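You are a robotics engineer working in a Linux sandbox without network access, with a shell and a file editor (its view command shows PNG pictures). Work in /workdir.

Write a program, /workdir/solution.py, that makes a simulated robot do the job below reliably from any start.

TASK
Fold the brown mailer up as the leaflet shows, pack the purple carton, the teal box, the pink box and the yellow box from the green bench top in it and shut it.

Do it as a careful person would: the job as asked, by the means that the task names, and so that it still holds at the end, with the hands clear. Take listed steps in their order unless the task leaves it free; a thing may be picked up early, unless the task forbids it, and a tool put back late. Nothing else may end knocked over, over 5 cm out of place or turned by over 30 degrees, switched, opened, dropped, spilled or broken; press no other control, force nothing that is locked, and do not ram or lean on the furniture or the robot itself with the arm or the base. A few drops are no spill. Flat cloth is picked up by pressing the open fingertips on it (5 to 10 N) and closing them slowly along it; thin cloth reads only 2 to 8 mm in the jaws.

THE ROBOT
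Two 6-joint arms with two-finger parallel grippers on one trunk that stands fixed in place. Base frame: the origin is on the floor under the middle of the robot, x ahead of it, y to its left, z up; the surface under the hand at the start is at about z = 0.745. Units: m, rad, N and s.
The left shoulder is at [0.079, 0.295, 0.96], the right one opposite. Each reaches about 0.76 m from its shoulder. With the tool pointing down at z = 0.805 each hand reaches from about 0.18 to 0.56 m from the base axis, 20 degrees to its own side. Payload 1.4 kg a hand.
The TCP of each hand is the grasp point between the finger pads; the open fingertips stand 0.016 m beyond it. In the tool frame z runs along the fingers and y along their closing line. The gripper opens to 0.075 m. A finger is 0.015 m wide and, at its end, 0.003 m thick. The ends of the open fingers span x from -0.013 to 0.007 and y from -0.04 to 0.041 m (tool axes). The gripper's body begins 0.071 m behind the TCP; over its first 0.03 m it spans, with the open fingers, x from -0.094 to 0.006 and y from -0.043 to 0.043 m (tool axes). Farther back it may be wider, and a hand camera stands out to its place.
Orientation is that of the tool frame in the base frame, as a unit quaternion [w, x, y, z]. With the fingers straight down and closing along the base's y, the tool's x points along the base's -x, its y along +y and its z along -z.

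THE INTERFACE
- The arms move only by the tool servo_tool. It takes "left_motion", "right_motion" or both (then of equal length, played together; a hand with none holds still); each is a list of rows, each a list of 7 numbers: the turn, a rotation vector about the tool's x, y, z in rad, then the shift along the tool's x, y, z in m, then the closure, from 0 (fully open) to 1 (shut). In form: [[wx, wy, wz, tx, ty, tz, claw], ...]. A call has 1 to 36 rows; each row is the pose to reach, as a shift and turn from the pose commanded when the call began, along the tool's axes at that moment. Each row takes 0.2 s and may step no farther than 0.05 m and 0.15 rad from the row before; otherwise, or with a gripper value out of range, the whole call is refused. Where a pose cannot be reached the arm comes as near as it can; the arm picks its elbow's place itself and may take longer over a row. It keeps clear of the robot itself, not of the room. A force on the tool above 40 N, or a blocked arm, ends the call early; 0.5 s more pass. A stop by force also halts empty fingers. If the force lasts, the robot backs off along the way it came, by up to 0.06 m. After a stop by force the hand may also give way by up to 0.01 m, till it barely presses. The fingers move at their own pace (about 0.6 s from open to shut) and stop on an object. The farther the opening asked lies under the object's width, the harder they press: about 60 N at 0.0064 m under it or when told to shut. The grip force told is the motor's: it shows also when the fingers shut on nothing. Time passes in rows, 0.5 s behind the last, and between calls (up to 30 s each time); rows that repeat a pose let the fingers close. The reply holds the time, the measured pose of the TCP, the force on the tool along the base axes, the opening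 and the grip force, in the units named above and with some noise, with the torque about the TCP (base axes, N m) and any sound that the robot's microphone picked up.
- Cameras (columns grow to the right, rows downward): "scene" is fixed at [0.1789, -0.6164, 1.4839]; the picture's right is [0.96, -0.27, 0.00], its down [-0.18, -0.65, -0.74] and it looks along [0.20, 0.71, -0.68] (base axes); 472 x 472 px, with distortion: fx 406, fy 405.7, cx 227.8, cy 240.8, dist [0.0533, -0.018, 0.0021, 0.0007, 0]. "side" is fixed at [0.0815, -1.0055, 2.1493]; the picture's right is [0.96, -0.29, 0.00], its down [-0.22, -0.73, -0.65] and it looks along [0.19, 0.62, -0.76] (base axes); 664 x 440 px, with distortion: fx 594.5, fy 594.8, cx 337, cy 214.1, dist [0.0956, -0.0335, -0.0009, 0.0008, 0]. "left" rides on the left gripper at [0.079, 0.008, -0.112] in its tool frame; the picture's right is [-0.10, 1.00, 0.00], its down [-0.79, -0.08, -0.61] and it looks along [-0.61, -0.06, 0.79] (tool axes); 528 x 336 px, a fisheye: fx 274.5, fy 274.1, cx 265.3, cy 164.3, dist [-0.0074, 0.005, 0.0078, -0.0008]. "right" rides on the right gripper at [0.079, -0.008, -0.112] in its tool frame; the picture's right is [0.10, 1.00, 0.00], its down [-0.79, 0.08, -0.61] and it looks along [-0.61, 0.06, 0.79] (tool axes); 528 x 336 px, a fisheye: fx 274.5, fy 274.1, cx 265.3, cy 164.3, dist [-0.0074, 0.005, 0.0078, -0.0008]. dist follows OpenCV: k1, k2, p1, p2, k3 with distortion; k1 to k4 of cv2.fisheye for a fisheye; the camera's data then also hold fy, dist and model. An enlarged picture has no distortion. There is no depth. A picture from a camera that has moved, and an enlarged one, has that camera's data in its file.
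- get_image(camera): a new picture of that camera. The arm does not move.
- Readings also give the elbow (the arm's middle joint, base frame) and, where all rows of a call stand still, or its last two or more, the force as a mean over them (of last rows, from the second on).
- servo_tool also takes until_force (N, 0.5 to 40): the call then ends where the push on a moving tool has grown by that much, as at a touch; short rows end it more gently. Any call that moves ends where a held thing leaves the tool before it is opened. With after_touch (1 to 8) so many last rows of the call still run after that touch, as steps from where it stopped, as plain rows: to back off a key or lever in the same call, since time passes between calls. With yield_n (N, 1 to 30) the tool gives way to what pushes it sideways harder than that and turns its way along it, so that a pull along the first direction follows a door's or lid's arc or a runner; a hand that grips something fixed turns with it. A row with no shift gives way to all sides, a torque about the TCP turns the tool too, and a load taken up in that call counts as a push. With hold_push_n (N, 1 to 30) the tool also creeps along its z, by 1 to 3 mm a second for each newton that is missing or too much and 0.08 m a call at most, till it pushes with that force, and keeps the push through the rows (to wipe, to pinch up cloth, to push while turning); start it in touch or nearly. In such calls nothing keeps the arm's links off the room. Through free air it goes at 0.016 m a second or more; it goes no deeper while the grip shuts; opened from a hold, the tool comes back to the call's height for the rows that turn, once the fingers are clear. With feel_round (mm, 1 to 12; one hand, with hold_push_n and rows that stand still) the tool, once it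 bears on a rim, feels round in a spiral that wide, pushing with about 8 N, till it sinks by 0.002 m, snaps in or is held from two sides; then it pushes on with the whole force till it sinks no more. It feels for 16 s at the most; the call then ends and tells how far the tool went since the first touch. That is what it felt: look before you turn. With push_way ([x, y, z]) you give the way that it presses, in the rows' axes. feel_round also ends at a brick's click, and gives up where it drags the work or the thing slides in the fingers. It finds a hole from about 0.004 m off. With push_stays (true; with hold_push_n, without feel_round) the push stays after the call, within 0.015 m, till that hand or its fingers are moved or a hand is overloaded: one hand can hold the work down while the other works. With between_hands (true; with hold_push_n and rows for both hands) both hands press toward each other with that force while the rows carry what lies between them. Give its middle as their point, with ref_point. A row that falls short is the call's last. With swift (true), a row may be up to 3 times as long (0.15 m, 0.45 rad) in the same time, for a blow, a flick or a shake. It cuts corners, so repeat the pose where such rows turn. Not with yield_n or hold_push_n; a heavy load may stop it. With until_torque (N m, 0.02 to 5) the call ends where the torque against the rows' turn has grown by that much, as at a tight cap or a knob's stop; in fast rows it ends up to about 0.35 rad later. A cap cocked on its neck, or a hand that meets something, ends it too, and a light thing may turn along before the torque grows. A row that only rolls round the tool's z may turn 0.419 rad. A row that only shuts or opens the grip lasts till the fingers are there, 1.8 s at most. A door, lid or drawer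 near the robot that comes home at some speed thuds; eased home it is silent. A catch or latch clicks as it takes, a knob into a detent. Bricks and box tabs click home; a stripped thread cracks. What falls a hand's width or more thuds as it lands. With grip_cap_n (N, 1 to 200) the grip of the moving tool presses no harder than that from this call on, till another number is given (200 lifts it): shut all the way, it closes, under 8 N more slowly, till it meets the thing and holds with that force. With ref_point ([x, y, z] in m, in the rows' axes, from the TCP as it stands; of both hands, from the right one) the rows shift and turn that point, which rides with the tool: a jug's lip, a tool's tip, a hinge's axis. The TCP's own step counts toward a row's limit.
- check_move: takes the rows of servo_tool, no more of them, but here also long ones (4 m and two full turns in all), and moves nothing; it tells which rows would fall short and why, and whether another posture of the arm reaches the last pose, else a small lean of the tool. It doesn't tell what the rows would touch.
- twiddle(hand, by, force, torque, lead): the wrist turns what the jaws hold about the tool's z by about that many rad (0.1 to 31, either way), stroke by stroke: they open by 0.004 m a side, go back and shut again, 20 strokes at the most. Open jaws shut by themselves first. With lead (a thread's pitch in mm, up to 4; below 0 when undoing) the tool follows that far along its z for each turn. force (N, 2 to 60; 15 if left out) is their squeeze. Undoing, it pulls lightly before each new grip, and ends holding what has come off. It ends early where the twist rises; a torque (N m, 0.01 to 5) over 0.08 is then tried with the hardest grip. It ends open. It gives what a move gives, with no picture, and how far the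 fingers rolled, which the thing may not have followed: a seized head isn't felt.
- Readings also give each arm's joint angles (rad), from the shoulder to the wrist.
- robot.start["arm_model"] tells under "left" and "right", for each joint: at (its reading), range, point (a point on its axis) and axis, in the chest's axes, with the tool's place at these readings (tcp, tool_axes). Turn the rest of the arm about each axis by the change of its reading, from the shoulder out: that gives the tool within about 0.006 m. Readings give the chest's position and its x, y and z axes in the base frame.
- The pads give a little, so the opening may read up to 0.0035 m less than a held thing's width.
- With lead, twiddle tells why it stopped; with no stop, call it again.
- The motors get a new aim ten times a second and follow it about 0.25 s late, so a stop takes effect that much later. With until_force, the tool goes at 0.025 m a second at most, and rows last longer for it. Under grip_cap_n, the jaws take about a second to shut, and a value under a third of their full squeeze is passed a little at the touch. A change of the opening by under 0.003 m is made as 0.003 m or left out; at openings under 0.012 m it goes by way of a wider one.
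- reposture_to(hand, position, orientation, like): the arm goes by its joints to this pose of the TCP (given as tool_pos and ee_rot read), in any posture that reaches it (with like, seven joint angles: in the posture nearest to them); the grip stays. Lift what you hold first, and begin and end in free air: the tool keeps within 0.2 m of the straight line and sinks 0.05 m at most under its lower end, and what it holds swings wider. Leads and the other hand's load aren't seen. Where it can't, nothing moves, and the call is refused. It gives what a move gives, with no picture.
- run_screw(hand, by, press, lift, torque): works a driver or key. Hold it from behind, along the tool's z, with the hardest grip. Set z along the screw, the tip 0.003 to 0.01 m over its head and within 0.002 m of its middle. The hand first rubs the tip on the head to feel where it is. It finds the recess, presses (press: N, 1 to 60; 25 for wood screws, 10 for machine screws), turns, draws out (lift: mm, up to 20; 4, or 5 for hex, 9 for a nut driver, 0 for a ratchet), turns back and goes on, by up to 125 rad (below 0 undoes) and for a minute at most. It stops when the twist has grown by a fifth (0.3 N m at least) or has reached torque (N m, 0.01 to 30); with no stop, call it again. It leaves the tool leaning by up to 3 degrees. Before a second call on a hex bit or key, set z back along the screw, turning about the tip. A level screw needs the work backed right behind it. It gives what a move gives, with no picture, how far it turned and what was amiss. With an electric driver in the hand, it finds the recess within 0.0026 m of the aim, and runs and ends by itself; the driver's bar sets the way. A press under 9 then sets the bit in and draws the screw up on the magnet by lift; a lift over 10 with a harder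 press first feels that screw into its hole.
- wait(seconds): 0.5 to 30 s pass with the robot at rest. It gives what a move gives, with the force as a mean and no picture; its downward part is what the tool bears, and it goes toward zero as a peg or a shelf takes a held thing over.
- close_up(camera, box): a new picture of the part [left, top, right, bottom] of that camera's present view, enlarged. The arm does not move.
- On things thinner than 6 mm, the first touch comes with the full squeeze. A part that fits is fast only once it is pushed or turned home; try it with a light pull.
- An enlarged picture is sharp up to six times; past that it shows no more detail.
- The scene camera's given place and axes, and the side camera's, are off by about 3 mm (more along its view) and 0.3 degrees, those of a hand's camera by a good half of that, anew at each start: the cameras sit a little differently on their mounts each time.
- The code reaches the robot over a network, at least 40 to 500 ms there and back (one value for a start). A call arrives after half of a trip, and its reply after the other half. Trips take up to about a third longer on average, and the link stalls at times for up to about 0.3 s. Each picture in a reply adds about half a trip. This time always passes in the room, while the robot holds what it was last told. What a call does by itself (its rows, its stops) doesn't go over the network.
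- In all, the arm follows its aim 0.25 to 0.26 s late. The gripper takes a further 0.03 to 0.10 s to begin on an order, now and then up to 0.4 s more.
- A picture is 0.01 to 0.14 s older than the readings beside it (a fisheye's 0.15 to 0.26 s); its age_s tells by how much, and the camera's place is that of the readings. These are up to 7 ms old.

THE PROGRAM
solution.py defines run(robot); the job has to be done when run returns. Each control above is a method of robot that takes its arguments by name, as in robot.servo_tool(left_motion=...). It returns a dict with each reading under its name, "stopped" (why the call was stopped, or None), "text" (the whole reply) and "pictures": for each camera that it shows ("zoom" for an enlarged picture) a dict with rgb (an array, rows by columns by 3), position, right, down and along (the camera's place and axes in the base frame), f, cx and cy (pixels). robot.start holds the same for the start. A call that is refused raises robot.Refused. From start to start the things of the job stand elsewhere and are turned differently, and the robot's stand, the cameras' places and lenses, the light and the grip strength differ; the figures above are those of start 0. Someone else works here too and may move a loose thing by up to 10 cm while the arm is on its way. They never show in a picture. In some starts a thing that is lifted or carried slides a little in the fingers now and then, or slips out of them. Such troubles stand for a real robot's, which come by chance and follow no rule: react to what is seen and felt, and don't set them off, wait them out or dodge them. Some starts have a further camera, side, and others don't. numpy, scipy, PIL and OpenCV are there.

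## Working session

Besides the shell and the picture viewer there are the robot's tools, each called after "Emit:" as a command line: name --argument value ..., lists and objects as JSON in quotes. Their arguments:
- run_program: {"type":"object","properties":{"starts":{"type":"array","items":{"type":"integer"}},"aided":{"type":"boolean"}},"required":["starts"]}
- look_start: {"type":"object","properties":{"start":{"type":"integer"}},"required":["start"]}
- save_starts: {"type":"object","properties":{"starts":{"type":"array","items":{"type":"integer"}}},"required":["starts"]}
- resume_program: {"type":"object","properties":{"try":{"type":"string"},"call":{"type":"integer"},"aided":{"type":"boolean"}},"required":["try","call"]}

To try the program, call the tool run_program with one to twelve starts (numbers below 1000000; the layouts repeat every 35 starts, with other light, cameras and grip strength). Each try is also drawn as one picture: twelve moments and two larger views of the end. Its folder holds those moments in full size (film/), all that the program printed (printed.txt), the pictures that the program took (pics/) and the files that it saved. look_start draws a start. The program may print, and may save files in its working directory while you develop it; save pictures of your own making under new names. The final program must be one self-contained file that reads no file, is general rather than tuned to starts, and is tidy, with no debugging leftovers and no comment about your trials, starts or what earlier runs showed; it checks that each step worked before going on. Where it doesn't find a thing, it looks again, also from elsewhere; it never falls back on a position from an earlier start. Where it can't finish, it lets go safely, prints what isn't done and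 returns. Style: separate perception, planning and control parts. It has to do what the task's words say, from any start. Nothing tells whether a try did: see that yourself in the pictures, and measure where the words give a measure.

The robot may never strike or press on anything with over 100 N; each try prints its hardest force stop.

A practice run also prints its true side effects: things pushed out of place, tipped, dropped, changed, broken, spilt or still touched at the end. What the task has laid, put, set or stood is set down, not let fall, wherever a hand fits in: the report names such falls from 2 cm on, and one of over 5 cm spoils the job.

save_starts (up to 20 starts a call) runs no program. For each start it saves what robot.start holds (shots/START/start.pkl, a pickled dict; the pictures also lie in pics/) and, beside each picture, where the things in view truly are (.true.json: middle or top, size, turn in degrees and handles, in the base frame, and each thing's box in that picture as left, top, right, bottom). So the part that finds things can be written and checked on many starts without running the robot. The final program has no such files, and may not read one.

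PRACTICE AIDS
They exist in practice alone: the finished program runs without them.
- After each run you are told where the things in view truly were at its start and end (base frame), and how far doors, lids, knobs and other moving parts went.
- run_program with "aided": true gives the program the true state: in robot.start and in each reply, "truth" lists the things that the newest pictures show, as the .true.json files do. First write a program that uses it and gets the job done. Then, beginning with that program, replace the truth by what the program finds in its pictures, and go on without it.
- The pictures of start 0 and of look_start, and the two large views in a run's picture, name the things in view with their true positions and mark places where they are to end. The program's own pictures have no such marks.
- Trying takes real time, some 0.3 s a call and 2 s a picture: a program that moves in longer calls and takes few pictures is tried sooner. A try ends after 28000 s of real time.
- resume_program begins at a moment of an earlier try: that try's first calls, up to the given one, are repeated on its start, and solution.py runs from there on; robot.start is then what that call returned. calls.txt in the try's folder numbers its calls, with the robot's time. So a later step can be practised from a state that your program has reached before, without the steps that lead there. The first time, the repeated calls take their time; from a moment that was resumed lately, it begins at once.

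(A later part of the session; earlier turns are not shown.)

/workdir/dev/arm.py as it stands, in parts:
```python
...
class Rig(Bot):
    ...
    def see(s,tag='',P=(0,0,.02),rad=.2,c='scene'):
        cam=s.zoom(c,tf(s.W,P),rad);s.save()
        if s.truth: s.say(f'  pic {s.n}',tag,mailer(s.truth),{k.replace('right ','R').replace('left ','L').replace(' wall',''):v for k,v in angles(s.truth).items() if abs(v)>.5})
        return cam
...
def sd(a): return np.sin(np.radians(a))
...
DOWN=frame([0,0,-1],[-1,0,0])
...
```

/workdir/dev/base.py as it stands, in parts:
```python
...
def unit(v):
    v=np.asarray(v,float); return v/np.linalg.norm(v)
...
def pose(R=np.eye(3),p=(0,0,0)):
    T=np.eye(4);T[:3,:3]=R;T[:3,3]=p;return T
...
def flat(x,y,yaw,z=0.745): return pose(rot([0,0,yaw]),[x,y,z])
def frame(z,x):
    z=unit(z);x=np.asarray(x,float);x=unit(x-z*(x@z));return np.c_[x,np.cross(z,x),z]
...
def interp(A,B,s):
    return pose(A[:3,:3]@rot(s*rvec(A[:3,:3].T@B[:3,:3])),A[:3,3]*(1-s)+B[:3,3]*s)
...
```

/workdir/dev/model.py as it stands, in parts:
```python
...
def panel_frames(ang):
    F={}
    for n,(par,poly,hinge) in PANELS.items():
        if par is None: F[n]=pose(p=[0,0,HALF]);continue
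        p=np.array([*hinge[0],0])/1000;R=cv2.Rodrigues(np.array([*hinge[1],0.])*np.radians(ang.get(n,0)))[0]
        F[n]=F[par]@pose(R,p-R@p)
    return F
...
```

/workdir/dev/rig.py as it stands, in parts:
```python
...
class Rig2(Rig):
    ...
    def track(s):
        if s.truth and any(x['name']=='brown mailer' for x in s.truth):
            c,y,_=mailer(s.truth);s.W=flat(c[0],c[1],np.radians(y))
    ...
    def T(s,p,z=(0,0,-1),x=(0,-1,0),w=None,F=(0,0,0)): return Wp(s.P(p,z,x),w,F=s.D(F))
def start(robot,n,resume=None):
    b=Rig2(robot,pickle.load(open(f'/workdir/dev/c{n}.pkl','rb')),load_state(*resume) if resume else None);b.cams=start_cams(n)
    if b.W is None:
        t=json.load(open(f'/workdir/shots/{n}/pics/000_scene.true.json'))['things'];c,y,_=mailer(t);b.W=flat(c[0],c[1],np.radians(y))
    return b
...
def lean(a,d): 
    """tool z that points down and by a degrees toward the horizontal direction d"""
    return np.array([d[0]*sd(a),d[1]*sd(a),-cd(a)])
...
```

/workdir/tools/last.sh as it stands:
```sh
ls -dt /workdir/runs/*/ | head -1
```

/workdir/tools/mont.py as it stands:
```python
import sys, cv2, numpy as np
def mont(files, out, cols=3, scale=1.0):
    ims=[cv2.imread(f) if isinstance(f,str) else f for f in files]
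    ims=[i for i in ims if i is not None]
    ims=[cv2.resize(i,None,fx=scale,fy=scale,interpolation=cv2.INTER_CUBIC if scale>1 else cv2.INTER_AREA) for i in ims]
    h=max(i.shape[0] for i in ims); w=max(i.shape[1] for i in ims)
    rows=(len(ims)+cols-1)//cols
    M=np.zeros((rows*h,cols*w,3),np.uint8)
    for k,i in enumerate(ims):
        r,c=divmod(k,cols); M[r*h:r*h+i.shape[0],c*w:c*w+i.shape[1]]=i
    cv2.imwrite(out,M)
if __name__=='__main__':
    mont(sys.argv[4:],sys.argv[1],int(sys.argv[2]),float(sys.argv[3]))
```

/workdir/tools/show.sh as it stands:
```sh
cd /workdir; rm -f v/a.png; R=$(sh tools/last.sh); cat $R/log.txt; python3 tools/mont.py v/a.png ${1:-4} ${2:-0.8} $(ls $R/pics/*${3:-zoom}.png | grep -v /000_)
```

```bash
cd /workdir; cat > dev/fast.py <<'E'
from shape import *
RNG=KIN['right'].rng
def ik_all(h,R,p):
    """R (n,3,3), p (n,3) fingertip poses -> q (n,6), ok, wrist point, j4 point, elbow"""
    sg=1 if h=='right' else -1
    Pw=p+R@(np.array([-.044,0,-.1663])-TIP);d=Pw-[.06,-.3*sg,.96];phi=np.arctan2(d[:,1],d[:,0])
    er=np.c_[np.cos(phi),np.sin(phi),0*phi];el=np.c_[-np.sin(phi),np.cos(phi),0*phi];z=R[:,:,2]
    y5=np.arcsin(np.clip((z*el).sum(1),-1,1));pit=np.arctan2(-z[:,2],(z*er).sum(1));pit=np.where(pit<-1.6,pit+2*np.pi,pit)
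    r=np.hypot(d[:,0],d[:,1])-.02-.074*np.cos(pit);hh=d[:,2]+.074*np.sin(pit)
    a,b,be=.264,np.hypot(.245,.06),np.arctan2(.06,.245);D=np.hypot(r,hh);c=(D*D-a*a-b*b)/(2*a*b);ok=np.abs(c)<1
    g=np.arccos(np.clip(c,-1,1));q2=np.arctan2(r,hh)-np.arctan2(b*np.sin(g),a+b*np.cos(g));q3=g+be;q4=pit-q2-q3+np.pi/2
    x0=-np.sin(pit)[:,None]*er-np.cos(pit)[:,None]*[0,0,1];y0=np.cross(z,x0);r6=np.arctan2((R[:,:,0]*y0).sum(1),(R[:,:,0]*x0).sum(1))
    q=np.c_[sg*phi,q2,q3,q4,np.pi/2-sg*y5,sg*r6];S=np.array([.06,-.3*sg,.96])
    return q,ok,Pw,S+er*(.02+r)[:,None]+hh[:,None]*[0,0,1],S+er*(.02+a*np.sin(q2))[:,None]+(a*np.cos(q2))[:,None]*[0,0,1]
def margin(q,ok): return np.where(ok,np.minimum((q-RNG[:,0]-[0,0,.45,0,0,0]).min(1),(RNG[:,1]-q).min(1)),-1)
def hand_pts(w):
    P=[]
    for d in (14,22,32,45,58,72,87):
        t=np.interp(d,[0,28,70,87],[2.5,7,25,25]);fl=np.interp(d,[0,8,87],[6,8,88])
        for x in np.linspace(7,-fl,int(fl/20)+2):
            for s in(1,-1): P.append([x,s*(w/2+t),-d,0])
    for d in(87,117):
        for x in(8,-26,-60,-95):
            for y in(-50,-17,17,50): P.append([x,y,-d,0])
    P+=[[90,0,-128,20],[70,0,-128,16],[40,0,-128,9],[-44,0,-130,36],[-44,0,-160,36],[-44,0,-182,42]]
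    return np.array(P)
RECT={n:(np.min(v[1],0),np.max(v[1],0)) for n,v in PANELS.items()}
def score(h,W,Rm,p,ang,w=0,skip=(),other=None,trunk=.17):
    """Rm (n,3,3) tool axes in the mailer frame, p tip (mm) -> joint margin, table gap, panel gap, trunk gap, other-arm gap"""
    p=np.broadcast_to(np.asarray(p,float),(len(Rm),3));R=W[:3,:3]@Rm;q,ok,Pw,P4,P3=ik_all(h,R,tf(W,p/1000));m=margin(q,ok)
    hp=hand_pts(w);X=p[:,None]+np.einsum('nij,kj->nki',Rm,hp[:,:3]);Wi=inv(W)
    L=np.stack([tf(Wi,x)*1000 for x in(Pw,P4,(P4*3+P3)/4,(P4+P3)/2,P3)],1);X=np.concatenate([X,L],1);rad=np.r_[hp[:,3],42,45,40,40,45]
    far=np.r_[hp[:,2]<-40,[True]*5];tab=(X[:,:,2]-rad)[:,far].min(1);tab=np.minimum(tab,(X[:,:,2]-rad).min(1)+8)
    F=panel_frames(ang);gap=np.full(len(R),999.)
    for n,(lo,hi) in RECT.items():
        if n in skip or abs(F[n][2,2]-1)<1e-6 and F[n][2,3]<.003: continue
        Y=tf(inv(F[n]),X/1000)*1000;e=np.maximum(np.maximum(lo-Y[...,:2],Y[...,:2]-hi),0)
        if n[:4]=='wing': e[...,0]=np.maximum(e[...,0],((np.abs(Y[...,0])-107)-(Y[...,1]-135))*.7)
        gap=np.minimum(gap,(np.sqrt((e*e).sum(2)+Y[...,2]**2)-rad-1.4+np.r_[np.clip(45+hp[:,2],0,99)*.4,[0]*5]).min(1))
    B=tf(W,X/1000);e=np.maximum(B[...,[0,2]]-[trunk,.885],0);tr=(np.linalg.norm(e,axis=2)*1000-rad).min(1)
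    og=np.full(len(R),999.)
    if other is not None:
        o,r=other;og=(np.linalg.norm(X[:,:,None]-o[None,None],axis=3)-rad[None,:,None]-r[None,None]).min((1,2))-20
    return m,tab,gap,tr,og,q,X,rad
def ori(lean_,az,roll):
    """tool leaning by lean_ with its body toward azimuth az (mailer frame); roll 0 = flat side up/inward"""
    lean_,az,roll=np.broadcast_arrays(*[np.radians(np.asarray(v,float)) for v in(lean_,az,roll)])
    u=np.stack([np.cos(az),np.sin(az),0*az],-1);z=-u*np.sin(lean_)[...,None]-np.cos(lean_)[...,None]*[0,0,1]
    x0=-u*np.cos(lean_)[...,None]+np.sin(lean_)[...,None]*[0,0,1];x=x0*np.cos(roll)[...,None]+np.cross(z,x0)*np.sin(roll)[...,None]
    return np.stack([x,np.cross(z,x),z],-1)
def on(panel,ang,x,y,out=0):
    """point (mm, mailer frame) on a panel, `out` beyond its outer (under) face"""
    return tf(panel_frames(ang)[panel],np.array([x,y,-1.4-out])/1000)*1000
def best(h,W,p,ang,leans=range(0,90,5),azs=range(-180,180,15),rolls=range(-180,180,30),n=3,side=None,**k):
    g=np.array(np.meshgrid(leans,azs,rolls)).reshape(3,-1).T;Rm=ori(*g.T)
    q,ok,*_=ik_all(h,W[:3,:3]@Rm,np.tile(tf(W,np.array(p)/1000),(len(g),1)));keep=margin(q,ok)>.05
    if side is not None: keep&=Rm[:,:,2]@side<0
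    g,Rm=g[keep],Rm[keep]
    if not len(g): return []
    m,tab,gap,tr,og,q,_,_=score(h,W,Rm,p,ang,**k);s=np.min([m*80,tab,gap+8,tr+5,og],0);i=np.argsort(-s)[:n]
    return [(tuple(int(v) for v in g[j]),round(m[j],2),int(tab[j]),int(gap[j]),int(tr[j]),int(og[j])) for j in i]
if __name__=='__main__':
    for h in H:
        q=np.array([.3,.7,1.3,.6,1.2,.5]);T=KIN[h].fk(q)@pose(p=TIP);print(ik_all(h,T[None,:3,:3],T[None,:3,3])[0])
E
cd dev; python3 fast.py; cat > /tmp/a.py <<'E'
import sys; sys.path.insert(0,'/workdir/dev')
from fast import *
for c in [(.36,.03,-90),(.40,.06,-110),(.40,.06,-125)]:
    W=flat(c[0],c[1],np.radians(c[2]));print(c)
    for pan,ang,x,y in [('wingR',dict(wingR=15),138,195),('wingR',dict(back=25,wingR=10),120,195),('lid',dict(back=50),80,160),('back',dict(back=60),80,120),('back',dict(back=90),80,120),('back',dict(back=120),80,120),('back',dict(back=142),80,120)]:
        p=on(pan,ang,x,y,4);nr=-panel_frames(ang)[pan][:3,2]
        print(' ',pan,ang,p.round(),*best('right',W,p,ang,n=2,side=nr if pan!='wingR' else None,azs=range(-45,135,15)))
E
python3 /tmp/a.py
```

```text
[[0.3001 0.7    1.2999 0.6001 1.2001 0.5   ]]
[[0.3    0.7001 1.3    0.5999 1.1999 0.5   ]]
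(0.36, 0.03, -90)
  wingR {'wingR': 15} [138. 195.   9.] ((10, -15, -30), np.float64(0.42), 28, 20, 185, 999) ((5, -45, -60), np.float64(0.38), 30, 20, 183, 999)
  wingR {'back': 25, 'wingR': 10} [120. 182.  59.] ((15, -45, -180), np.float64(0.35), 78, 15, 190, 999) ((25, -45, -150), np.float64(0.73), 76, 15, 217, 999)
  lid {'back': 50} [ 80. 128.  75.] ((75, 15, -150), np.float64(0.17), 13, 4, 171, 999) ((75, 15, 0), np.float64(0.22), 6, 1, 157, 999)
  back {'back': 60} [80. 94. 52.] ((50, 30, 0), np.float64(0.18), 34, 4, 169, 999) ((75, 15, -90), np.float64(0.24), 25, 3, 163, 999)
  back {'back': 90} [80. 64. 62.] ((45, 30, -90), np.float64(0.25), 76, 8, 183, 999) ((60, 15, -60), np.float64(0.49), 27, 8, 183, 999)
  back {'back': 120} [80. 33. 57.] ((25, 45, -150), np.float64(0.43), 74, 23, 187, 999) ((25, 45, 30), np.float64(0.41), 71, 22, 201, 999)
  back {'back': 142} [80. 14. 43.] ((20, 60, 30), np.float64(0.47), 59, 27, 184, 999) ((20, 60, -150), np.float64(0.46), 61, 26, 146, 999)
(0.4, 0.06, -110)
  wingR {'wingR': 15} [138. 195.   9.] ((10, -30, -60), np.float64(0.44), 29, 19, 213, 999) ((5, -30, -60), np.float64(0.43), 30, 18, 204, 999)
  wingR {'back': 25, 'wingR': 10} [120. 182.  59.] ((10, -45, -180), np.float64(0.35), 79, 16, 191, 999) ((15, -45, -180), np.float64(0.59), 78, 15, 209, 999)
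  lid {'back': 50} [ 80. 128.  75.] ((65, 30, 0), np.float64(0.4), 25, 4, 189, 999) ((75, 15, -150), np.float64(0.33), 13, 4, 211, 999)
  back {'back': 60} [80. 94. 52.] ((80, 15, -90), np.float64(0.27), 17, 5, 170, 999) ((50, 30, 0), np.float64(0.45), 34, 4, 210, 999)
  back {'back': 90} [80. 64. 62.] ((60, 45, -150), np.float64(0.33), 38, 19, 194, 999) ((55, 45, 0), np.float64(0.43), 34, 17, 189, 999)
  back {'back': 120} [80. 33. 57.] ((50, 45, 0), np.float64(0.65), 40, 24, 206, 999) ((50, 45, -180), np.float64(0.45), 50, 24, 196, 999)
  back {'back': 142} [80. 14. 43.] ((35, 60, 0), np.float64(0.48), 53, 28, 200, 999) ((25, 60, -150), np.float64(0.53), 60, 27, 182, 999)
(0.4, 0.06, -125)
  wingR {'wingR': 15} [138. 195.   9.] ((0, 90, 30), np.float64(0.68), 31, 18, 220, 999) ((0, -30, -90), np.float64(0.68), 31, 18, 220, 999)
  wingR {'back': 25, 'wingR': 10} [120. 182.  59.] ((10, -45, -180), np.float64(0.71), 79, 16, 183, 999) ((15, -45, -180), np.float64(0.86), 78, 15, 172, 999)
  lid {'back': 50} [ 80. 128.  75.] ((65, 45, -30), np.float64(0.41), 14, 6, 196, 999) ((75, 45, -90), np.float64(0.23), 49, 5, 184, 999)
  back {'back': 60} [80. 94. 52.] ((75, 45, -90), np.float64(0.23), 25, 7, 174, 999) ((60, 60, -60), np.float64(0.18), 16, 8, 166, 999)
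  back {'back': 90} [80. 64. 62.] ((60, 60, -120), np.float64(0.4), 64, 22, 197, 999) ((60, 60, -150), np.float64(0.45), 38, 22, 209, 999)
  back {'back': 120} [80. 33. 57.] ((55, 60, -180), np.float64(0.44), 36, 26, 178, 999) ((50, 60, 0), np.float64(0.67), 40, 26, 191, 999)
  back {'back': 142} [80. 14. 43.] ((35, 75, 0), np.float64(0.57), 53, 29, 184, 999) ((35, 75, -150), np.float64(0.54), 57, 29, 178, 999)
```

```bash
cd /workdir; cat runs/029_start24/solution.py; head -14 runs/029_start24/log.txt | cut -c1-200; cat runs/026_start24/solution.py | tail -12; tail -3 runs/026_start24/log.txt | cut -c1-200; head -5 runs/026_start24/calls.txt | cut -c1-200
```

```text
import sys; sys.path.insert(0,'/workdir/dev')
from rig import *
RESUME=('026_start24',1)
@guarded
def run(robot):
    b=start(robot,24,RESUME)
    def F(a,N,d,w=75,z=0,grip=None,No=0):
        p=b.F([60,-59+d,2.8+z],lean(-a,(0,1)),(1,0,0),w,(0,1,0),F=(0,0,-N),grip=w if grip is None else grip)
        p.wr+=Wp(p.T,F=(0,0,-No),at=(0,-np.sign(p.T[:3,1]@b.D((0,1,0)))*w/2,0)).wr;return p
    W=lambda: b.last['right_grip_width']*1000
    b.go(right=F(-2.3,0,4,z=40))
    def plant(a,d,N):
        b.go(right=[F(a,0,d,z=14),F(a,0,d,z=6)],v=.05,hold=1,tag='hover')
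        b.go(right=F(a,0,d,z=5),fix=True,hold=1,tag='fix')
        b.go(right=[F(a,0,d,z=-3),F(a,2,d,z=-3),F(a,5,d,z=-3,No=1),F(a,10,d,z=-3,No=2),F(a,N,d,z=-3,No=3)],v=.02,hold=1,tag='plant')
    plant(-2.3,4,20)
    b.go(right=F(-2.3,20,4,72,z=-3,grip=66,No=3),hold=3,grip_cap_n=10,tag='pinch');w=W();b.see((60,-100,10),70)
    b.go(right=[F(a,22,4,w,z=-3,grip=w-4,No=-1.5) for a in (6,14,22,28)],w=.4,tag='turn')
    b.go(right=F(28,22,4,w,z=-3,grip=w-4,No=-1.5),hold=35,tag='stay')
    b.go(right=[F(a,22,4,w,z=-3,grip=w-4) for a in (22,16,12)],w=.1,tag='unturn')
    b.go(right=[F(12,20,4,w+1,grip=75),F(12,2,4,75)],w=.4,tag='open');b.track()
#2  r(60 -95 40) e(0 -2 -2) r(0 -0 -0) F(0.2 0.0 0.5) R(0 1 3) w75.0 | [0.458, -0.006, 0.746] -87.0 0 
#3 hover r(59 -92 7) e(-1 1 0) r(0 0 1) F(0.3 -0.1 -0.2) R(0 1 3) w75.0 
#4 fix r(60 -94 7) e(0 -2 1) r(-1 0 0) F(-0.0 0.2 0.4) R(4 -6 1) w75.0 
#5 plant r(57 -97 -7) e(-3 -4 -5) r(-1 1 -0) F(0.9 -3.0 -22.3) R(-1 -3 27) w75.0 
#6 pinch r(55 -94 -3) e(-5 -3 -1) r(-1 1 -0) F(0.9 -1.9 -26.2) R(-0 -2 24) w70.4 | [0.457, -0.006, 0.747] -87.0 0 front=1.2
#8 turn r(56 -85 16) e(-4 1 -0) r(0 0 -0) F(0.7 -2.5 -21.6) R(2 -6 22) w68.2 | [0.457, -0.007, 0.746] -87.0 0 front=31.4
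#9 stay r(55 -85 16) e(-5 1 -0) r(0 0 -0) F(0.8 -2.5 -21.8) R(2 -4 21) w68.2 | [0.457, -0.007, 0.746] -87.0 0 front=31.6
#10 unturn r(55 -93 7) e(-5 -4 -0) r(-1 1 -0) F(0.8 -2.5 -21.8) R(-2 5 19) w68.6 | [0.457, -0.007, 0.747] -87.0 0 front=15.3
#11 open r(58 -94 10) e(-2 -3 -0) r(-1 0 -0) F(0.4 0.2 -2.3) R(-3 4 1) w74.8 
    b.go(left=[Hh(4,0),Hh(-4,0),Hh(-3,2),Hh(-2,4),Hh(0,8),Hh(0,20)],v=.02,hold=1,tag='hold')
    def Wt(t,f=0,a=35):
        z=lean(a,(0,1));u=np.array([0,-cd(t),sd(t)]);n=np.array([0,sd(t),cd(t)]);E=np.array([70,-59,1.4])+max(56,62-t/5)*u-4*n
        return b.T(E,z,(1,0,0),0,F=f*n)
    b.go(right=[b.T([70,-137,3],lean(35,(0,1)),(1,0,0),0),b.T([70,-120,2],lean(35,(0,1)),(1,0,0),0)],v=.04,hold=1,tag='under');b.see((70,-110,20),70)
    def bend(t0,t1,wait):
        b.go(right=[Wt(t,2*min(1,(t-t0)/20)) for t in np.linspace(t0,t1,int((t1-t0)/8)+2)],v=.04,hold=1,tag=f'to {t1}')
        if wait: b.go(right=Wt(t1,2),hold=wait*5,tag='held')
        b.go(right=[Wt(t,2*max(0,1-(t1-t)/20)) for t in np.linspace(t1,max(t1-55,10),8)],v=.04,hold=1,tag='back')
        return max(t1-55,10)
    t=bend(10,50,0);t=bend(t,50,7);t=bend(t,90,0);t=bend(t,90,7);b.see((30,-60,30),130);t=bend(t,120,0);t=bend(t,120,7);b.see((30,-60,30),130)
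    b.go(right=Wt(t),hold=35,tag='rest')
!! body under right -4
#13 under r(72 -132 4) e(1 -1 1) r(0 -0 -0) F(1.2 -3.7 4.1) w0.0 
stopped in row 10 (right hand): the force on the tool passed its limit at 40 N (the readings are from after the stop); the commanded pose is now the measured one
1 3.3 s servo_tool
2 7.1 s servo_tool
3 8.9 s servo_tool
4 11.9 s servo_tool
5 13.7 s servo_tool
```

```bash
cd /workdir; cat > dev/ops.py <<'E'
from fast import *
def other(h): return 'left' if h=='right' else 'right'
def SG(h): return 1 if h=='right' else -1
def width(b,h): return b.last[h+'_grip_width']*1000
def O(b,p,le,az,roll,w=0,F=(0,0,0),m=1):
    """tip waypoint; m=-1 mirrors in x"""
    p=np.array(p,float)*[m,1,1];F=np.array(F,float)*[m,1,1]
    return Wp(b.W@pose(ori(le,az if m>0 else 180-az,roll*m),p/1000),w,F=b.D(F))
def park(b,h,z=170): return Wp(pose(DOWN,[.30,-.27*SG(h),.745+z/1000]),0)
def hold_wp(b,p,z,N,le=35,w=75): return b.T([p[0],p[1],z],lean(le,(0,1)),(0,-1,0),w,F=(0,0,-N))
def hold(b,h,p,N=20,le=35,w=75,zs=(120,30)):
    b.go(**{h:[hold_wp(b,p,z,0,le,w) for z in zs]},quiet=True)
    b.go(**{h:[hold_wp(b,p,z,n,le,w) for z,n in((8,0),(2,0),(2,3),(2,N))]},v=.04,hold=1,tag='hold')
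def unhold(b,h,p,le=35,w=75,z=100):
    b.go(**{h:[hold_wp(b,p,zz,n,le,w) for zz,n in((3,2),(15,0),(z,0))]},v=.1,tag='unhold');b.track()
def drag(b,h,p,W1,N=10,le=35,w=75):
    W0=b.W;path=[];d=tf(W1,np.array([*p,0])/1000)-tf(W0,np.array([*p,0])/1000)
    for s in np.linspace(0,1,7):
        b.W=interp(W0,W1,s);e=hold_wp(b,p,2,N,le,w);path.append(Wp(e.T,w,F=np.array([0,0,-N])+(unit(d)*.3*N if s>0 else 0)))
    b.go(**{h:path},v=.05,w=.3,hold=1,tag='drag');b.track()
def popup(b,h,crease,out,L,tilt,xdir,top=28,N=20):
    """hinge pinch: inner pad 4 mm inside the crease point, `out` = direction to the free edge, tool leaning `tilt` toward the robot along the crease"""
    out=np.array([*out,0.]);ax=np.cross(out,[0,0,1]);along=np.array([*xdir,0.]);c=np.array([*crease,2.8])-4*out
    def F(a,N,w=75,z=0,grip=None,No=0):
        R=rot(ax*np.radians(a));zz=R@lean(tilt,-along*np.sign(along[1]*-1 or 1))
        p=b.F(c+[0,0,z+6*sd(abs(tilt))],zz,along,w,-out,F=(0,0,-N),grip=w if grip is None else grip)
        p.wr+=Wp(p.T,F=(0,0,-No),at=(0,np.sign(p.T[:3,1]@b.D(out))*w/2,0)).wr;return p
    a=-2.3;w0=min(75,L+14);go=lambda p,**k:b.go(**{h:p},**k)
    go([F(a,0,w0,60),F(a,0,w0,25)],quiet=True);go([F(a,0,w0,14),F(a,0,w0,6)],v=.05,hold=1,quiet=True);go(F(a,0,w0,5),fix=True,hold=1,tag='fix')
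    go([F(a,n,w0,-3,No=no) for n,no in((0,0),(2,0),(5,1),(10,2),(N,3))],v=.02,hold=1,tag='plant')
    go(F(a,N,L+4,-3,grip=L-2,No=3),hold=3,grip_cap_n=10,tag='pinch');w=width(b,h)
    go([F(t,N+2,w,-3,grip=w-4,No=-1.5) for t in np.linspace(6,top,4)],w=.4,hold=5,tag='turn')
    go([F(t,N+2,w,-3,grip=w-4) for t in (22,16,12)],w=.15,quiet=True)
    go([F(12,N,w+1,grip=75),F(12,2,75),F(12,0,75,10),F(5,0,75,60)],w=.4,v=.08,tag='open');b.track()
E
cat > solution.py <<'E'
import sys; sys.path.insert(0,'/workdir/dev')
from ops import *
RESUME=('026_start24',1)
@guarded
def run(robot):
    b=start(robot,24,RESUME);P=(-10,-30)
    b.go(right=park(b,'right'),left=park(b,'left'),quiet=True)
    hold(b,'left',P,10);drag(b,'left',P,flat(.39,.04,np.radians(-100)));unhold(b,'left',P);b.go(left=park(b,'left'),quiet=True)
    popup(b,'right',(87.4,197),(1,0),58.8,15,(0,-1));b.see((60,150,20),130)
    b.go(right=O(b,(190,195,60),50,0,-90),quiet=True)
    hold(b,'left',P,22)
    b.go(right=[O(b,(165,195,20),50,0,-90),O(b,(158,195,8),50,0,-90)],v=.05,hold=1,tag='pre')
    b.go(right=O(b,(132,195,8),50,0,-90),v=.03,hold=1,tag='under');b.see((60,150,20),130)
    def K(pan,ang,x,y,le,az,f,out=3):
        return O(b,on(pan,ang,x,y,out),le,az,-90,F=f*panel_frames(ang)[pan][:3,2])
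    b.go(right=[K('wingR',dict(back=12,wingR=15),125,192,56,0,.5),K('wingR',dict(back=30,wingR=12),115,185,66,10,1)],v=.04,hold=1,tag='lift')
    b.go(right=[K('wingR',dict(back=45,wingR=8),100,170,74,18,1),K('lid',dict(back=55),80,145,74,22,1.5)],v=.04,hold=1,tag='slide');b.see((20,100,60),170)
    b.go(right=[K('back',dict(back=65),78,118,70,25,2),K('back',dict(back=80),78,116,60,28,2.5),K('back',dict(back=100),78,116,52,30,3)],v=.04,hold=1,tag='100');b.see((20,60,80),170)
    b.go(right=[K('back',dict(back=120),78,116,48,35,3.5),K('back',dict(back=132),78,116,45,38,4),K('back',dict(back=142),78,116,42,40,4.5)],v=.04,hold=3,tag='142');b.see((20,30,80),170)
    b.go(right=[K('back',dict(back=125),78,116,46,36,3),K('back',dict(back=105),78,116,50,32,1.5),K('back',dict(back=85),78,116,58,28,.3),K('back',dict(back=70),78,116,66,26,0)],v=.03,hold=1,tag='back');b.see((20,60,80),170)
E
python3 tools/dry.py 24
```

```text
!! reach turn right 0.0039 [0.49 1.47 0.21 1.28 1.98 0.61]
!! reach turn right 0.0039 [0.49 1.47 0.21 1.28 1.98 0.61]
```

```bash
cd /workdir; sed -i 's/flat(.39,.04,np.radians(-100))/flat(.385,.03,np.radians(-105))/; s/58.8,15,/58.8,25,/' solution.py; python3 tools/dry.py 24
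```

```text
#30 back r(78 83 53) e(-0 -0 -0) r(-0 -0 0) F(0.1 -0.0 0.0) R(0 0 0) w0.0 
```

Emit:
resume_program --try "026_start24" --call 1 --aided true

```text
start 24: the program ran to its end; ended at 16 s after 4 calls; force stops 0; side effects: post box is still touched; post box front is still touched; picture: runs/033_start24/film.png
truly, at the start (base frame, m): brown mailer middle [0.458, -0.006, 0.746], turned -87.0 degrees; purple carton middle [0.341, -0.218, 0.759], turned -82.0 degrees; brown mailer inside top [0.462, -0.006, 0.748], turned -87.0 degrees; teal box middle [0.63, -0.205, 0.753], turned -29.0 degrees; pink box middle [0.526, 0.39, 0.753], turned -1.0 degrees; yellow box middle [0.625, 0.235, 0.753], turned 108.0 degrees; brown mailer right front ear middle [0.373, -0.132, 0.746], turned to -0.0 degrees (shut 90.0, open 0.0); brown mailer front wall middle [0.366, -0.011, 0.746], turned to 0.0 degrees (shut 90.0, open 0.0); brown mailer right outer wall middle [0.465, -0.139, 0.746], turned to -0.0 degrees (shut 90.0, open 0.0); brown mailer right wall top middle [0.467, -0.176, 0.746], turned to 0.0 degrees (shut 90.0, open 0.0); brown mailer left front ear middle [0.36, 0.11, 0.746], turned to -0.0 degrees (shut 90.0, open 0.0); brown mailer right inner wall middle [0.469, -0.213, 0.746], turned to 0.0 degrees (shut 90.0, open 0.0); brown mailer left outer wall middle [0.451, 0.126, 0.746], turned to -0.0 degrees (shut 90.0, open 0.0); brown mailer right back ear middle [0.556, -0.123, 0.746], turned to 0.0 degrees (shut 90.0, open 0.0); brown mailer back wall middle [0.551, -0.001, 0.746], turned to -0.0 degrees (shut 90.0, open 0.0); brown mailer left inner wall middle [0.447, 0.2, 0.746], turned to 0.0 degrees (shut 90.0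, open 0.0)
truly, at the end (base frame, m): brown mailer middle [0.422, 0.015, 0.747], turned -91.0 degrees; purple carton middle [0.323, -0.215, 0.759], turned -83.0 degrees; brown mailer inside top [0.426, 0.015, 0.748], turned -91.0 degrees; teal box middle [0.63, -0.205, 0.753], turned -29.0 degrees; pink box middle [0.526, 0.39, 0.753], turned -1.0 degrees; yellow box middle [0.625, 0.235, 0.753], turned 108.0 degrees; brown mailer front wall middle [0.33, 0.017, 0.747], turned to 0.0 degrees (shut 90.0, open 0.0); brown mailer left front ear middle [0.333, 0.138, 0.747], turned to 0.0 degrees (shut 90.0, open 0.0); brown mailer left outer wall middle [0.424, 0.148, 0.747], turned to 0.1 degrees (shut 90.0, open 0.0); brown mailer right front ear middle [0.329, -0.105, 0.747], turned to 0.1 degrees (shut 90.0, open 0.0); brown mailer back wall middle [0.515, 0.014, 0.747], turned to -0.0 degrees (shut 90.0, open 0.0); brown mailer left wall top middle [0.425, 0.185, 0.747], turned to -0.0 degrees (shut 90.0, open 0.0); brown mailer right outer wall middle [0.42, -0.117, 0.747], turned to 0.2 degrees (shut 90.0, open 0.0); brown mailer left back ear middle [0.516, 0.135, 0.747], turned to 0.0 degrees (shut 90.0, open 0.0); brown mailer left inner wall middle [0.426, 0.222, 0.747], turned to -0.0 degrees (shut 90.0, open 0.0); brown mailer right wall top middle [0.419, -0.155, 0.747], turned to 0.2 degrees (shut 90.0, open 0.0)
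truly, parts that move: brown mailer right front ear turns from 90 (shut) to 0 (open) degrees: -0 at the start, -0 to 0.1 on the way, 0.1 at the end; brown mailer front wall turns from 90 (shut) to 0 (open) degrees: 0 at the start, 0 to 0 on the way, 0 at the end; brown mailer right outer wall turns from 90 (shut) to 0 (open) degrees: -0 at the start, -0 to 0.2 on the way, 0.2 at the end; brown mailer right wall top turns from 90 (shut) to 0 (open) degrees: 0 at the start, 0 to 0.2 on the way, 0.2 at the end; brown mailer left front ear turns from 90 (shut) to 0 (open) degrees: -0 at the start, -0 to -0 on the way, 0 at the end; brown mailer right inner wall turns from 90 (shut) to 0 (open) degrees: 0 at the start, 0 to 0 on the way, 0 at the end; brown mailer left outer wall turns from 90 (shut) to 0 (open) degrees: -0 at the start, -0 to 0.1 on the way, 0.1 at the end; brown mailer right back ear turns from 90 (shut) to 0 (open) degrees: 0 at the start, 0 to 0 on the way, 0 at the end
```

```bash
cd /workdir; sh tools/show.sh 3 0.8 | cut -c1-230
```

```text
#4 hold l(-4 -31 9) e(6 -1 7) r(1 -1 -0) F(0.1 1.5 -13.7) R(-3 -2 17) w74.8 | [0.459, -0.007, 0.746] -87.0 0 
#5 drag l(-1 -19 4) e(0 0 0) r(-0 -0 -0) F(-0.9 1.9 -4.1) R(4 7 6) w74.8 | [0.422, 0.015, 0.747] -91.0 0  left hand out of reach, approached as far as the arm can: row 12 (row 12: the arm would meet the robot's body; short by 0.00
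None
ls: cannot access '/workdir/runs/033_start24//pics/*zoom.png': No such file or directory
Traceback (most recent call last):
  File "/workdir/tools/mont.py", line 13, in <module>
    mont(sys.argv[4:],sys.argv[1],int(sys.argv[2]),float(sys.argv[3]))
    ~~~~^^^^^^^^^^^^^^^^^^^^^^^^^^^^^^^^^^^^^^^^^^^^^^^^^^^^^^^^^^^^^^
  File "/workdir/tools/mont.py", line 6, in mont
    h=max(i.shape[0] for i in ims); w=max(i.shape[1] for i in ims)
ValueError: max() iterable argument is empty
```

View /workdir/v/a.png

```text
The path /workdir/v/a.png does not exist. Please provide a valid path.
```

```bash
cd /workdir; cat runs/033_start24/log.txt | cut -c200-600; ls runs/033_start24/film; python3 tools/mont.py v/a.png 4 0.7 $(ls runs/033_start24/film/* | sed -n '6,13p')
```

```text
the robot's body; short by 0.007 m and 0.017 rad)

00_0s.png
01_0s.png
02_6s.png
03_6s.png
04_6s.png
05_6s.png
06_12s.png
07_12s.png
08_12s.png
09_12s.png
10_16s.png
11_16s.png
```

View /workdir/v/a.png

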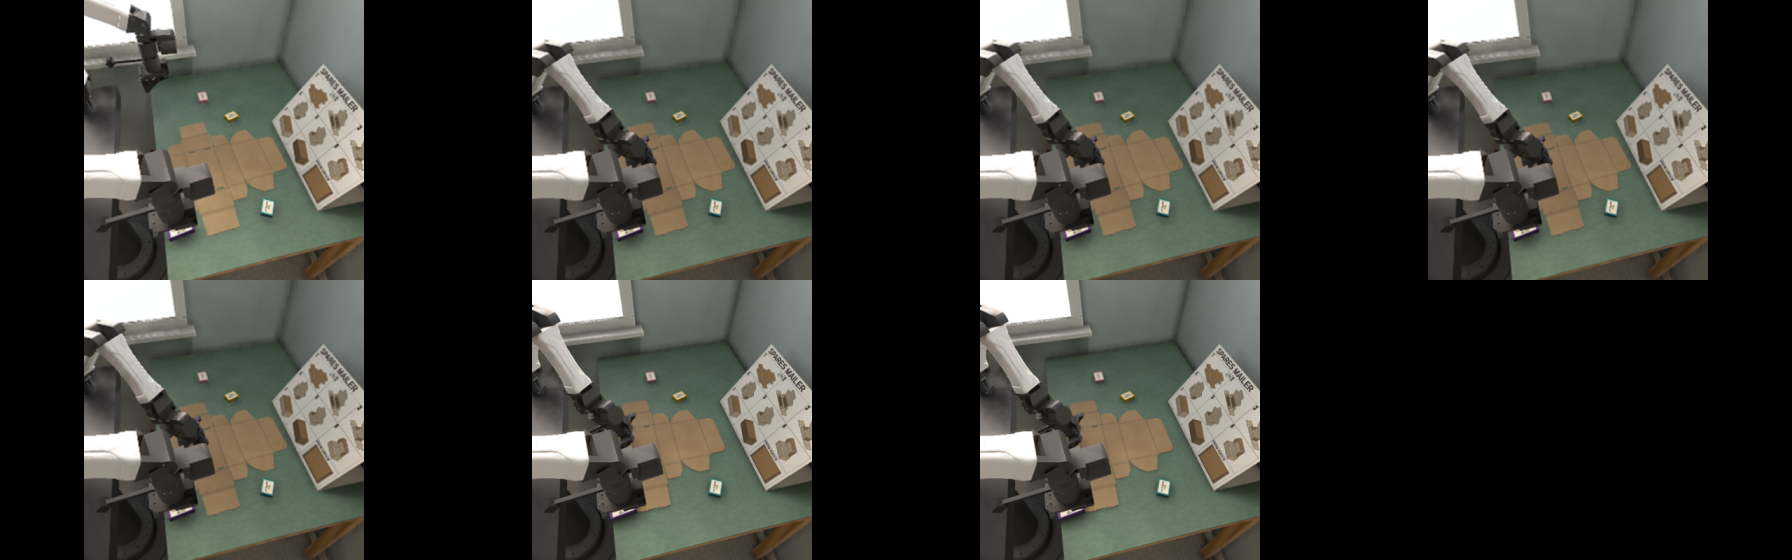

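```bash
cd /workdir; cp solution.py /tmp/back1.py; cat > solution.py <<'E'
import sys; sys.path.insert(0,'/workdir/dev')
from ops import *
RESUME=('026_start24',1)
@guarded
def run(robot):
    b=start(robot,24,RESUME);P=(0,0)
    b.go(right=park(b,'right'),left=park(b,'left'),quiet=True)
    hold(b,'left',P,12,le=0)
    for x,y,a in [(.44,0,-87),(.42,0,-87),(.40,0,-87),(.40,.02,-87),(.40,.04,-87),(.40,.04,-95),(.40,.04,-105),(.385,.03,-105)]:
        W1=flat(x,y,np.radians(a));drag(b,'left',P,W1,12,le=0);b.W=W1
    b.track();unhold(b,'left',P,le=0)
E
python3 tools/dry.py 24
```

```text
!! limit  left [0.6  1.13 0.47 1.54 1.56 0.65]
!! limit  left [0.6  1.13 0.47 1.54 1.56 0.65]
```

Emit:
resume_program --try "026_start24" --call 1 --aided true

```text
start 24: the program ran to its end; ended at 6 s after 1 calls; force stops 0; side effects: none; picture: runs/034_start24/film.png
truly, at the start (base frame, m): brown mailer middle [0.458, -0.006, 0.746], turned -87.0 degrees; purple carton middle [0.341, -0.218, 0.759], turned -82.0 degrees; brown mailer inside top [0.462, -0.006, 0.748], turned -87.0 degrees; teal box middle [0.63, -0.205, 0.753], turned -29.0 degrees; pink box middle [0.526, 0.39, 0.753], turned -1.0 degrees; yellow box middle [0.625, 0.235, 0.753], turned 108.0 degrees; brown mailer right front ear middle [0.373, -0.132, 0.746], turned to -0.0 degrees (shut 90.0, open 0.0); brown mailer front wall middle [0.366, -0.011, 0.746], turned to 0.0 degrees (shut 90.0, open 0.0); brown mailer right outer wall middle [0.465, -0.139, 0.746], turned to -0.0 degrees (shut 90.0, open 0.0); brown mailer right wall top middle [0.467, -0.176, 0.746], turned to 0.0 degrees (shut 90.0, open 0.0); brown mailer left front ear middle [0.36, 0.11, 0.746], turned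 to -0.0 degrees (shut 90.0, open 0.0); brown mailer right inner wall middle [0.469, -0.213, 0.746], turned to 0.0 degrees (shut 90.0, open 0.0); brown mailer left outer wall middle [0.451, 0.126, 0.746], turned to -0.0 degrees (shut 90.0, open 0.0); brown mailer right back ear middle [0.556, -0.123, 0.746], turned to 0.0 degrees (shut 90.0, open 0.0); brown mailer back wall middle [0.551, -0.001, 0.746], turned to -0.0 degrees (shut 90.0, open 0.0); brown mailer left inner wall middle [0.447, 0.2, 0.746], turned to 0.0 degrees (shut 90.0, open 0.0)
truly, at the end (base frame, m): brown mailer middle [0.458, -0.006, 0.746], turned -87.0 degrees; purple carton middle [0.341, -0.218, 0.759], turned -82.0 degrees; brown mailer inside top [0.462, -0.006, 0.748], turned -87.0 degrees; teal box middle [0.63, -0.205, 0.753], turned -29.0 degrees; pink box middle [0.526, 0.39, 0.753], turned -1.0 degrees; yellow box middle [0.625, 0.235, 0.753], turned 108.0 degrees; brown mailer right front ear middle [0.373, -0.132, 0.746], turned to -0.0 degrees (shut 90.0, open 0.0); brown mailer left inner wall middle [0.447, 0.2, 0.746], turned to 0.0 degrees (shut 90.0, open 0.0); brown mailer left front ear middle [0.36, 0.11, 0.746], turned to -0.0 degrees (shut 90.0, open 0.0); brown mailer right inner wall middle [0.469, -0.213, 0.746], turned to 0.0 degrees (shut 90.0, open 0.0); brown mailer left wall top middle [0.449, 0.163, 0.746], turned to 0.0 degrees (shut 90.0, open 0.0); brown mailer right wall top middle [0.467, -0.176, 0.746], turned to 0.0 degrees (shut 90.0, open 0.0); brown mailer right outer wall middle [0.465, -0.139, 0.746], turned to -0.0 degrees (shut 90.0, open 0.0); brown mailer left outer wall middle [0.451, 0.126, 0.746], turned to -0.0 degrees (shut 90.0, open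 0.0); brown mailer front wall middle [0.366, -0.011, 0.746], turned to 0.0 degrees (shut 90.0, open 0.0); brown mailer left back ear middle [0.543, 0.12, 0.746], turned to 0.0 degrees (shut 90.0, open 0.0)
truly, parts that move: brown mailer right front ear turns from 90 (shut) to 0 (open) degrees: -0 at the start, -0 to -0 on the way, -0 at the end; brown mailer front wall turns from 90 (shut) to 0 (open) degrees: 0 at the start, 0 to 0 on the way, 0 at the end; brown mailer right outer wall turns from 90 (shut) to 0 (open) degrees: -0 at the start, -0 to -0 on the way, -0 at the end; brown mailer right wall top turns from 90 (shut) to 0 (open) degrees: 0 at the start, 0 to 0 on the way, 0 at the end; brown mailer left front ear turns from 90 (shut) to 0 (open) degrees: -0 at the start, -0 to -0 on the way, -0 at the end; brown mailer right inner wall turns from 90 (shut) to 0 (open) degrees: 0 at the start, 0 to 0 on the way, 0 at the end; brown mailer left outer wall turns from 90 (shut) to 0 (open) degrees: -0 at the start, -0 to -0 on the way, -0 at the end; brown mailer right back ear turns from 90 (shut) to 0 (open) degrees: 0 at the start, 0 to 0 on the way, 0 at the end
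```

```bash
cd /workdir; cat $(sh tools/last.sh)/log.txt | cut -c1-230
```

```text
!! limit  left [0.6  1.13 0.47 1.54 1.56 0.65]
```

```bash
cd /workdir; sed -i 's/le=0/le=18/g' solution.py; python3 tools/dry.py 24
```

```text
/workdir/dev/base.py:5: RuntimeWarning: invalid value encountered in divide
  v=np.asarray(v,float); return v/np.linalg.norm(v)
numpy/linalg/_linalg.py:2431: RuntimeWarning: invalid value encountered in det
  r = _umath_linalg.det(a, signature=signature)
Traceback (most recent call last):
  File "/workdir/tools/dry.py", line 32, in <module>
    m['run'](Mock(int(sys.argv[1]),st))
    ~~~~~~~~^^^^^^^^^^^^^^^^^^^^^^^^^^^
  File "/workdir/dev/rig.py", line 94, in run
    try: f(robot)
         ~^^^^^^^
  File "/workdir/solution.py", line 10, in run
    W1=flat(x,y,np.radians(a));drag(b,'left',P,W1,12,le=18);b.W=W1
                               ~~~~^^^^^^^^^^^^^^^^^^^^^^^^
  File "/workdir/dev/ops.py", line 20, in drag
    b.go(**{h:path},v=.05,w=.3,hold=1,tag='drag');b.track()
    ~~~~^^^^^^^^^^^^^^^^^^^^^^^^^^^^^^^^^^^^^^^^^
  File "/workdir/dev/rig.py", line 56, in go
    Dl=[inv(cur[h])@out[h][i][0] for h in out];k=int(max(max(np.linalg.norm(d[:3,3])/.049,np.linalg.norm(rvec(d[:3,:3]))/.148) for d in Dl))+1
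                                                     ~~~^^^^^^^^^^^^^^^^^^^^^^^^^^^^^^^^^^^^^^^^^^^^^^^^^^^^^^^^^^^^^^^^^^^^^^^^^^^^^^^^^^^
  File "/workdir/dev/rig.py", line 56, in <genexpr>
    Dl=[inv(cur[h])@out[h][i][0] for h in out];k=int(max(max(np.linalg.norm(d[:3,3])/.049,np.linalg.norm(rvec(d[:3,:3]))/.148) for d in Dl))+1
                                                                                                         ~~~~^^^^^^^^^^
  File "/workdir/dev/base.py", line 7, in rvec
    def rvec(R): return Ro.from_matrix(R).as_rotvec()
                        ~~~~~~~~~~~~~~^^^
  File "scipy/spatial/transform/_rotation.pyx", line 1159, in scipy.spatial.transform._rotation.Rotation.from_matrix
numpy.linalg.LinAlgError: SVD did not converge
```

```bash
cd /workdir; sed -i 's/(unit(d)\*.3\*N if/(d\/max(np.linalg.norm(d),.005)*.3*N if/' dev/ops.py; cat > tools/d.sh <<'E'
cd /workdir; python3 tools/dry.py "$@" 2>&1 | tail -${N:-8} | cut -c1-200 | uniq
E
sh tools/d.sh 24
```

```text
#13 unhold l(-0 -0 100) e(-0 -0 -0) r(0 0 -0) F(-0.0 -0.0 0.1) R(0 0 0) w75.0 
```

Emit:
resume_program --try "026_start24" --call 1 --aided true

```text
start 24: the program ran to its end; ended at 36 s after 12 calls; force stops 0; side effects: none; picture: runs/035_start24/film.png
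truly, at the start (base frame, m): brown mailer middle [0.458, -0.006, 0.746], turned -87.0 degrees; purple carton middle [0.341, -0.218, 0.759], turned -82.0 degrees; brown mailer inside top [0.462, -0.006, 0.748], turned -87.0 degrees; teal box middle [0.63, -0.205, 0.753], turned -29.0 degrees; pink box middle [0.526, 0.39, 0.753], turned -1.0 degrees; yellow box middle [0.625, 0.235, 0.753], turned 108.0 degrees; brown mailer right front ear middle [0.373, -0.132, 0.746], turned to -0.0 degrees (shut 90.0, open 0.0); brown mailer front wall middle [0.366, -0.011, 0.746], turned to 0.0 degrees (shut 90.0, open 0.0); brown mailer right outer wall middle [0.465, -0.139, 0.746], turned to -0.0 degrees (shut 90.0, open 0.0); brown mailer right wall top middle [0.467, -0.176, 0.746], turned to 0.0 degrees (shut 90.0, open 0.0); brown mailer left front ear middle [0.36, 0.11, 0.746], turned to -0.0 degrees (shut 90.0, open 0.0); brown mailer right inner wall middle [0.469, -0.213, 0.746], turned to 0.0 degrees (shut 90.0, open 0.0); brown mailer left outer wall middle [0.451, 0.126, 0.746], turned to -0.0 degrees (shut 90.0, open 0.0); brown mailer right back ear middle [0.556, -0.123, 0.746], turned to 0.0 degrees (shut 90.0, open 0.0); brown mailer back wall middle [0.551, -0.001, 0.746], turned to -0.0 degrees (shut 90.0, open 0.0); brown mailer left inner wall middle [0.447, 0.2, 0.746], turned to 0.0 degrees (shut 90.0, open 0.0)
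truly, at the end (base frame, m): brown mailer middle [0.419, 0.019, 0.746], turned -85.0 degrees; purple carton middle [0.332, -0.217, 0.759], turned -82.0 degrees; brown mailer inside top [0.423, 0.019, 0.748], turned -85.0 degrees; teal box middle [0.63, -0.205, 0.753], turned -29.0 degrees; pink box middle [0.526, 0.39, 0.753], turned -1.0 degrees; yellow box middle [0.625, 0.235, 0.753], turned 108.0 degrees; brown mailer front wall middle [0.327, 0.011, 0.747], turned to 0.1 degrees (shut 90.0, open 0.0); brown mailer back wall middle [0.512, 0.026, 0.746], turned to -0.0 degrees (shut 90.0, open 0.0); brown mailer left outer wall middle [0.409, 0.151, 0.747], turned to 0.1 degrees (shut 90.0, open 0.0); brown mailer right outer wall middle [0.43, -0.113, 0.747], turned to 0.0 degrees (shut 90.0, open 0.0); brown mailer left front ear middle [0.318, 0.132, 0.747], turned to 0.0 degrees (shut 90.0, open 0.0); brown mailer right front ear middle [0.338, -0.109, 0.747], turned to 0.0 degrees (shut 90.0, open 0.0); brown mailer left back ear middle [0.501, 0.147, 0.747], turned to 0.2 degrees (shut 90.0, open 0.0); brown mailer right back ear middle [0.52, -0.095, 0.747], turned to 0.0 degrees (shut 90.0, open 0.0); brown mailer left wall top middle [0.406, 0.188, 0.747], turned to -0.0 degrees (shut 90.0, open 0.0); brown mailer right wall top middle [0.433, -0.151, 0.747], turned to 0.1 degrees (shut 90.0, open 0.0)
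truly, parts that move: brown mailer right front ear turns from 90 (shut) to 0 (open) degrees: -0 at the start, -0 to -0 on the way, 0 at the end; brown mailer front wall turns from 90 (shut) to 0 (open) degrees: 0 at the start, 0 to 0.1 on the way, 0.1 at the end; brown mailer right outer wall turns from 90 (shut) to 0 (open) degrees: -0 at the start, -0 to 0.1 on the way, 0 at the end; brown mailer right wall top turns from 90 (shut) to 0 (open) degrees: 0 at the start, 0 to 0.1 on the way, 0.1 at the end; brown mailer left front ear turns from 90 (shut) to 0 (open) degrees: -0 at the start, -0 to -0 on the way, 0 at the end; brown mailer right inner wall turns from 90 (shut) to 0 (open) degrees: 0 at the start, 0 to 0 on the way, 0 at the end; brown mailer left outer wall turns from 90 (shut) to 0 (open) degrees: -0 at the start, -0 to 0.1 on the way, 0.1 at the end; brown mailer right back ear turns from 90 (shut) to 0 (open) degrees: 0 at the start, 0 to 0 on the way, 0 at the end
```

```bash
cd /workdir; cat $(sh tools/last.sh)/log.txt | cut -c1-230
```

```text
#4 hold l(4 -1 6) e(4 -1 4) r(0 -0 0) F(-0.2 0.2 -13.5) R(-0 2 18) w74.8 | [0.458, -0.006, 0.746] -87.0 0 
#5 drag l(5 6 7) e(5 6 5) r(2 -1 -0) F(-1.9 -4.5 -12.0) R(6 9 10) w74.8 | [0.449, -0.002, 0.746] -87.0 0 
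#6 drag l(3 11 7) e(3 11 5) r(3 -1 1) F(-0.3 -5.4 -12.0) R(4 8 11) w74.8 | [0.437, 0.0, 0.746] -87.0 0 
#7 drag l(2 13 6) e(2 13 4) r(3 -1 1) F(-0.2 -5.7 -11.6) R(3 9 11) w74.8 | [0.421, 0.0, 0.746] -86.0 0 
#8 drag l(4 6 6) e(4 6 4) r(2 -1 -1) F(-4.3 -1.0 -11.5) R(8 4 9) w74.8 | [0.416, 0.011, 0.746] -87.0 0 
#9 drag l(7 2 5) e(7 2 3) r(1 -1 -1) F(-4.5 0.0 -12.7) R(8 3 11) w74.8 | [0.413, 0.024, 0.746] -87.0 0 
#10 drag l(8 -2 6) e(8 -2 4) r(0 -1 -1) F(-0.8 0.4 -13.1) R(7 3 10) w74.8 
#11 drag l(9 -7 5) e(9 -7 3) r(-1 -1 -1) F(-1.1 1.1 -13.9) R(6 3 13) w74.8 
#12 drag l(-0 3 6) e(-0 3 4) r(1 -1 -0) F(3.0 -3.0 -12.5) R(-4 6 11) w74.8 
#13 unhold l(3 3 100) e(3 3 0) r(1 -0 -0) F(-0.1 -0.2 -0.6) R(1 -1 -4) w75.0 | [0.419, 0.019, 0.746] -85.0 0 
```

```bash
cd /workdir; cat >> dev/ops.py <<'E'
def drag2(b,W1,N=8,r=130,v=.06):
    W0=b.W;pts={'left':np.array([-r,0,0.]),'right':np.array([r,0,0.])}
    def wp(h,W,z,n,f=0):
        p=tf(W,pts[h]/1000)+[0,0,z/1000];e=unit([*(p[:2]-[.06,-.3*SG(h)]),0]);return Wp(pose(frame(e*sd(15)-[0,0,cd(15)],-e),p),0,F=np.array([0,0,-n])+f)
    b.go(**{h:[wp(h,W0,z,0) for z in(80,25)] for h in H},quiet=True)
    b.go(**{h:[wp(h,W0,z,n) for z,n in((8,0),(1,0),(1,3),(1,N))] for h in H},v=.04,hold=1,tag='plant2')
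    path={h:[] for h in H}
    for s in np.linspace(0,1,9)[1:]:
        for h in H:
            d=tf(interp(W0,W1,s),pts[h]/1000)-tf(interp(W0,W1,s-.05),pts[h]/1000);path[h].append(wp(h,interp(W0,W1,s),1,N,unit(d)*.45*N))
    b.W=W1;b.go(**path,v=v,tag='drag2')
    b.go(**{h:[wp(h,W1,z,n) for z,n in((2,2),(15,0),(60,0))] for h in H},v=.1,tag='up');b.track()
E
sed -e "s/^    hold(b,'left',P,10).*/    for _ in range(2): drag2(b,flat(.395,.03,np.radians(-105)))\n    b.go(left=park(b,'left'),quiet=True)/" -e "s/hold(b,'left',P,22)/hold(b,'left',P,22,le=25)/" /tmp/back1.py > solution.py; sh tools/d.sh 24
```

```text
                        ~~~~~~~~~~~~~~^^^
  File "scipy/spatial/transform/_rotation.pyx", line 1159, in scipy.spatial.transform._rotation.Rotation.from_matrix
    u, s, vh = gufunc(a, signature=signature)
               ~~~~~~^^^^^^^^^^^^^^^^^^^^^^^^
    raise LinAlgError("SVD did not converge")
numpy.linalg.LinAlgError: SVD did not converge
```

```bash
cd /workdir; sed -i 's|return v/np.linalg.norm(v)|return v/(np.linalg.norm(v)+1e-12)|' dev/base.py; sh tools/d.sh 24
```

```text
#34 back r(78 83 53) e(-0 -0 -0) r(0 -0 0) F(0.1 -0.0 0.0) R(0 0 0) w0.0 
```

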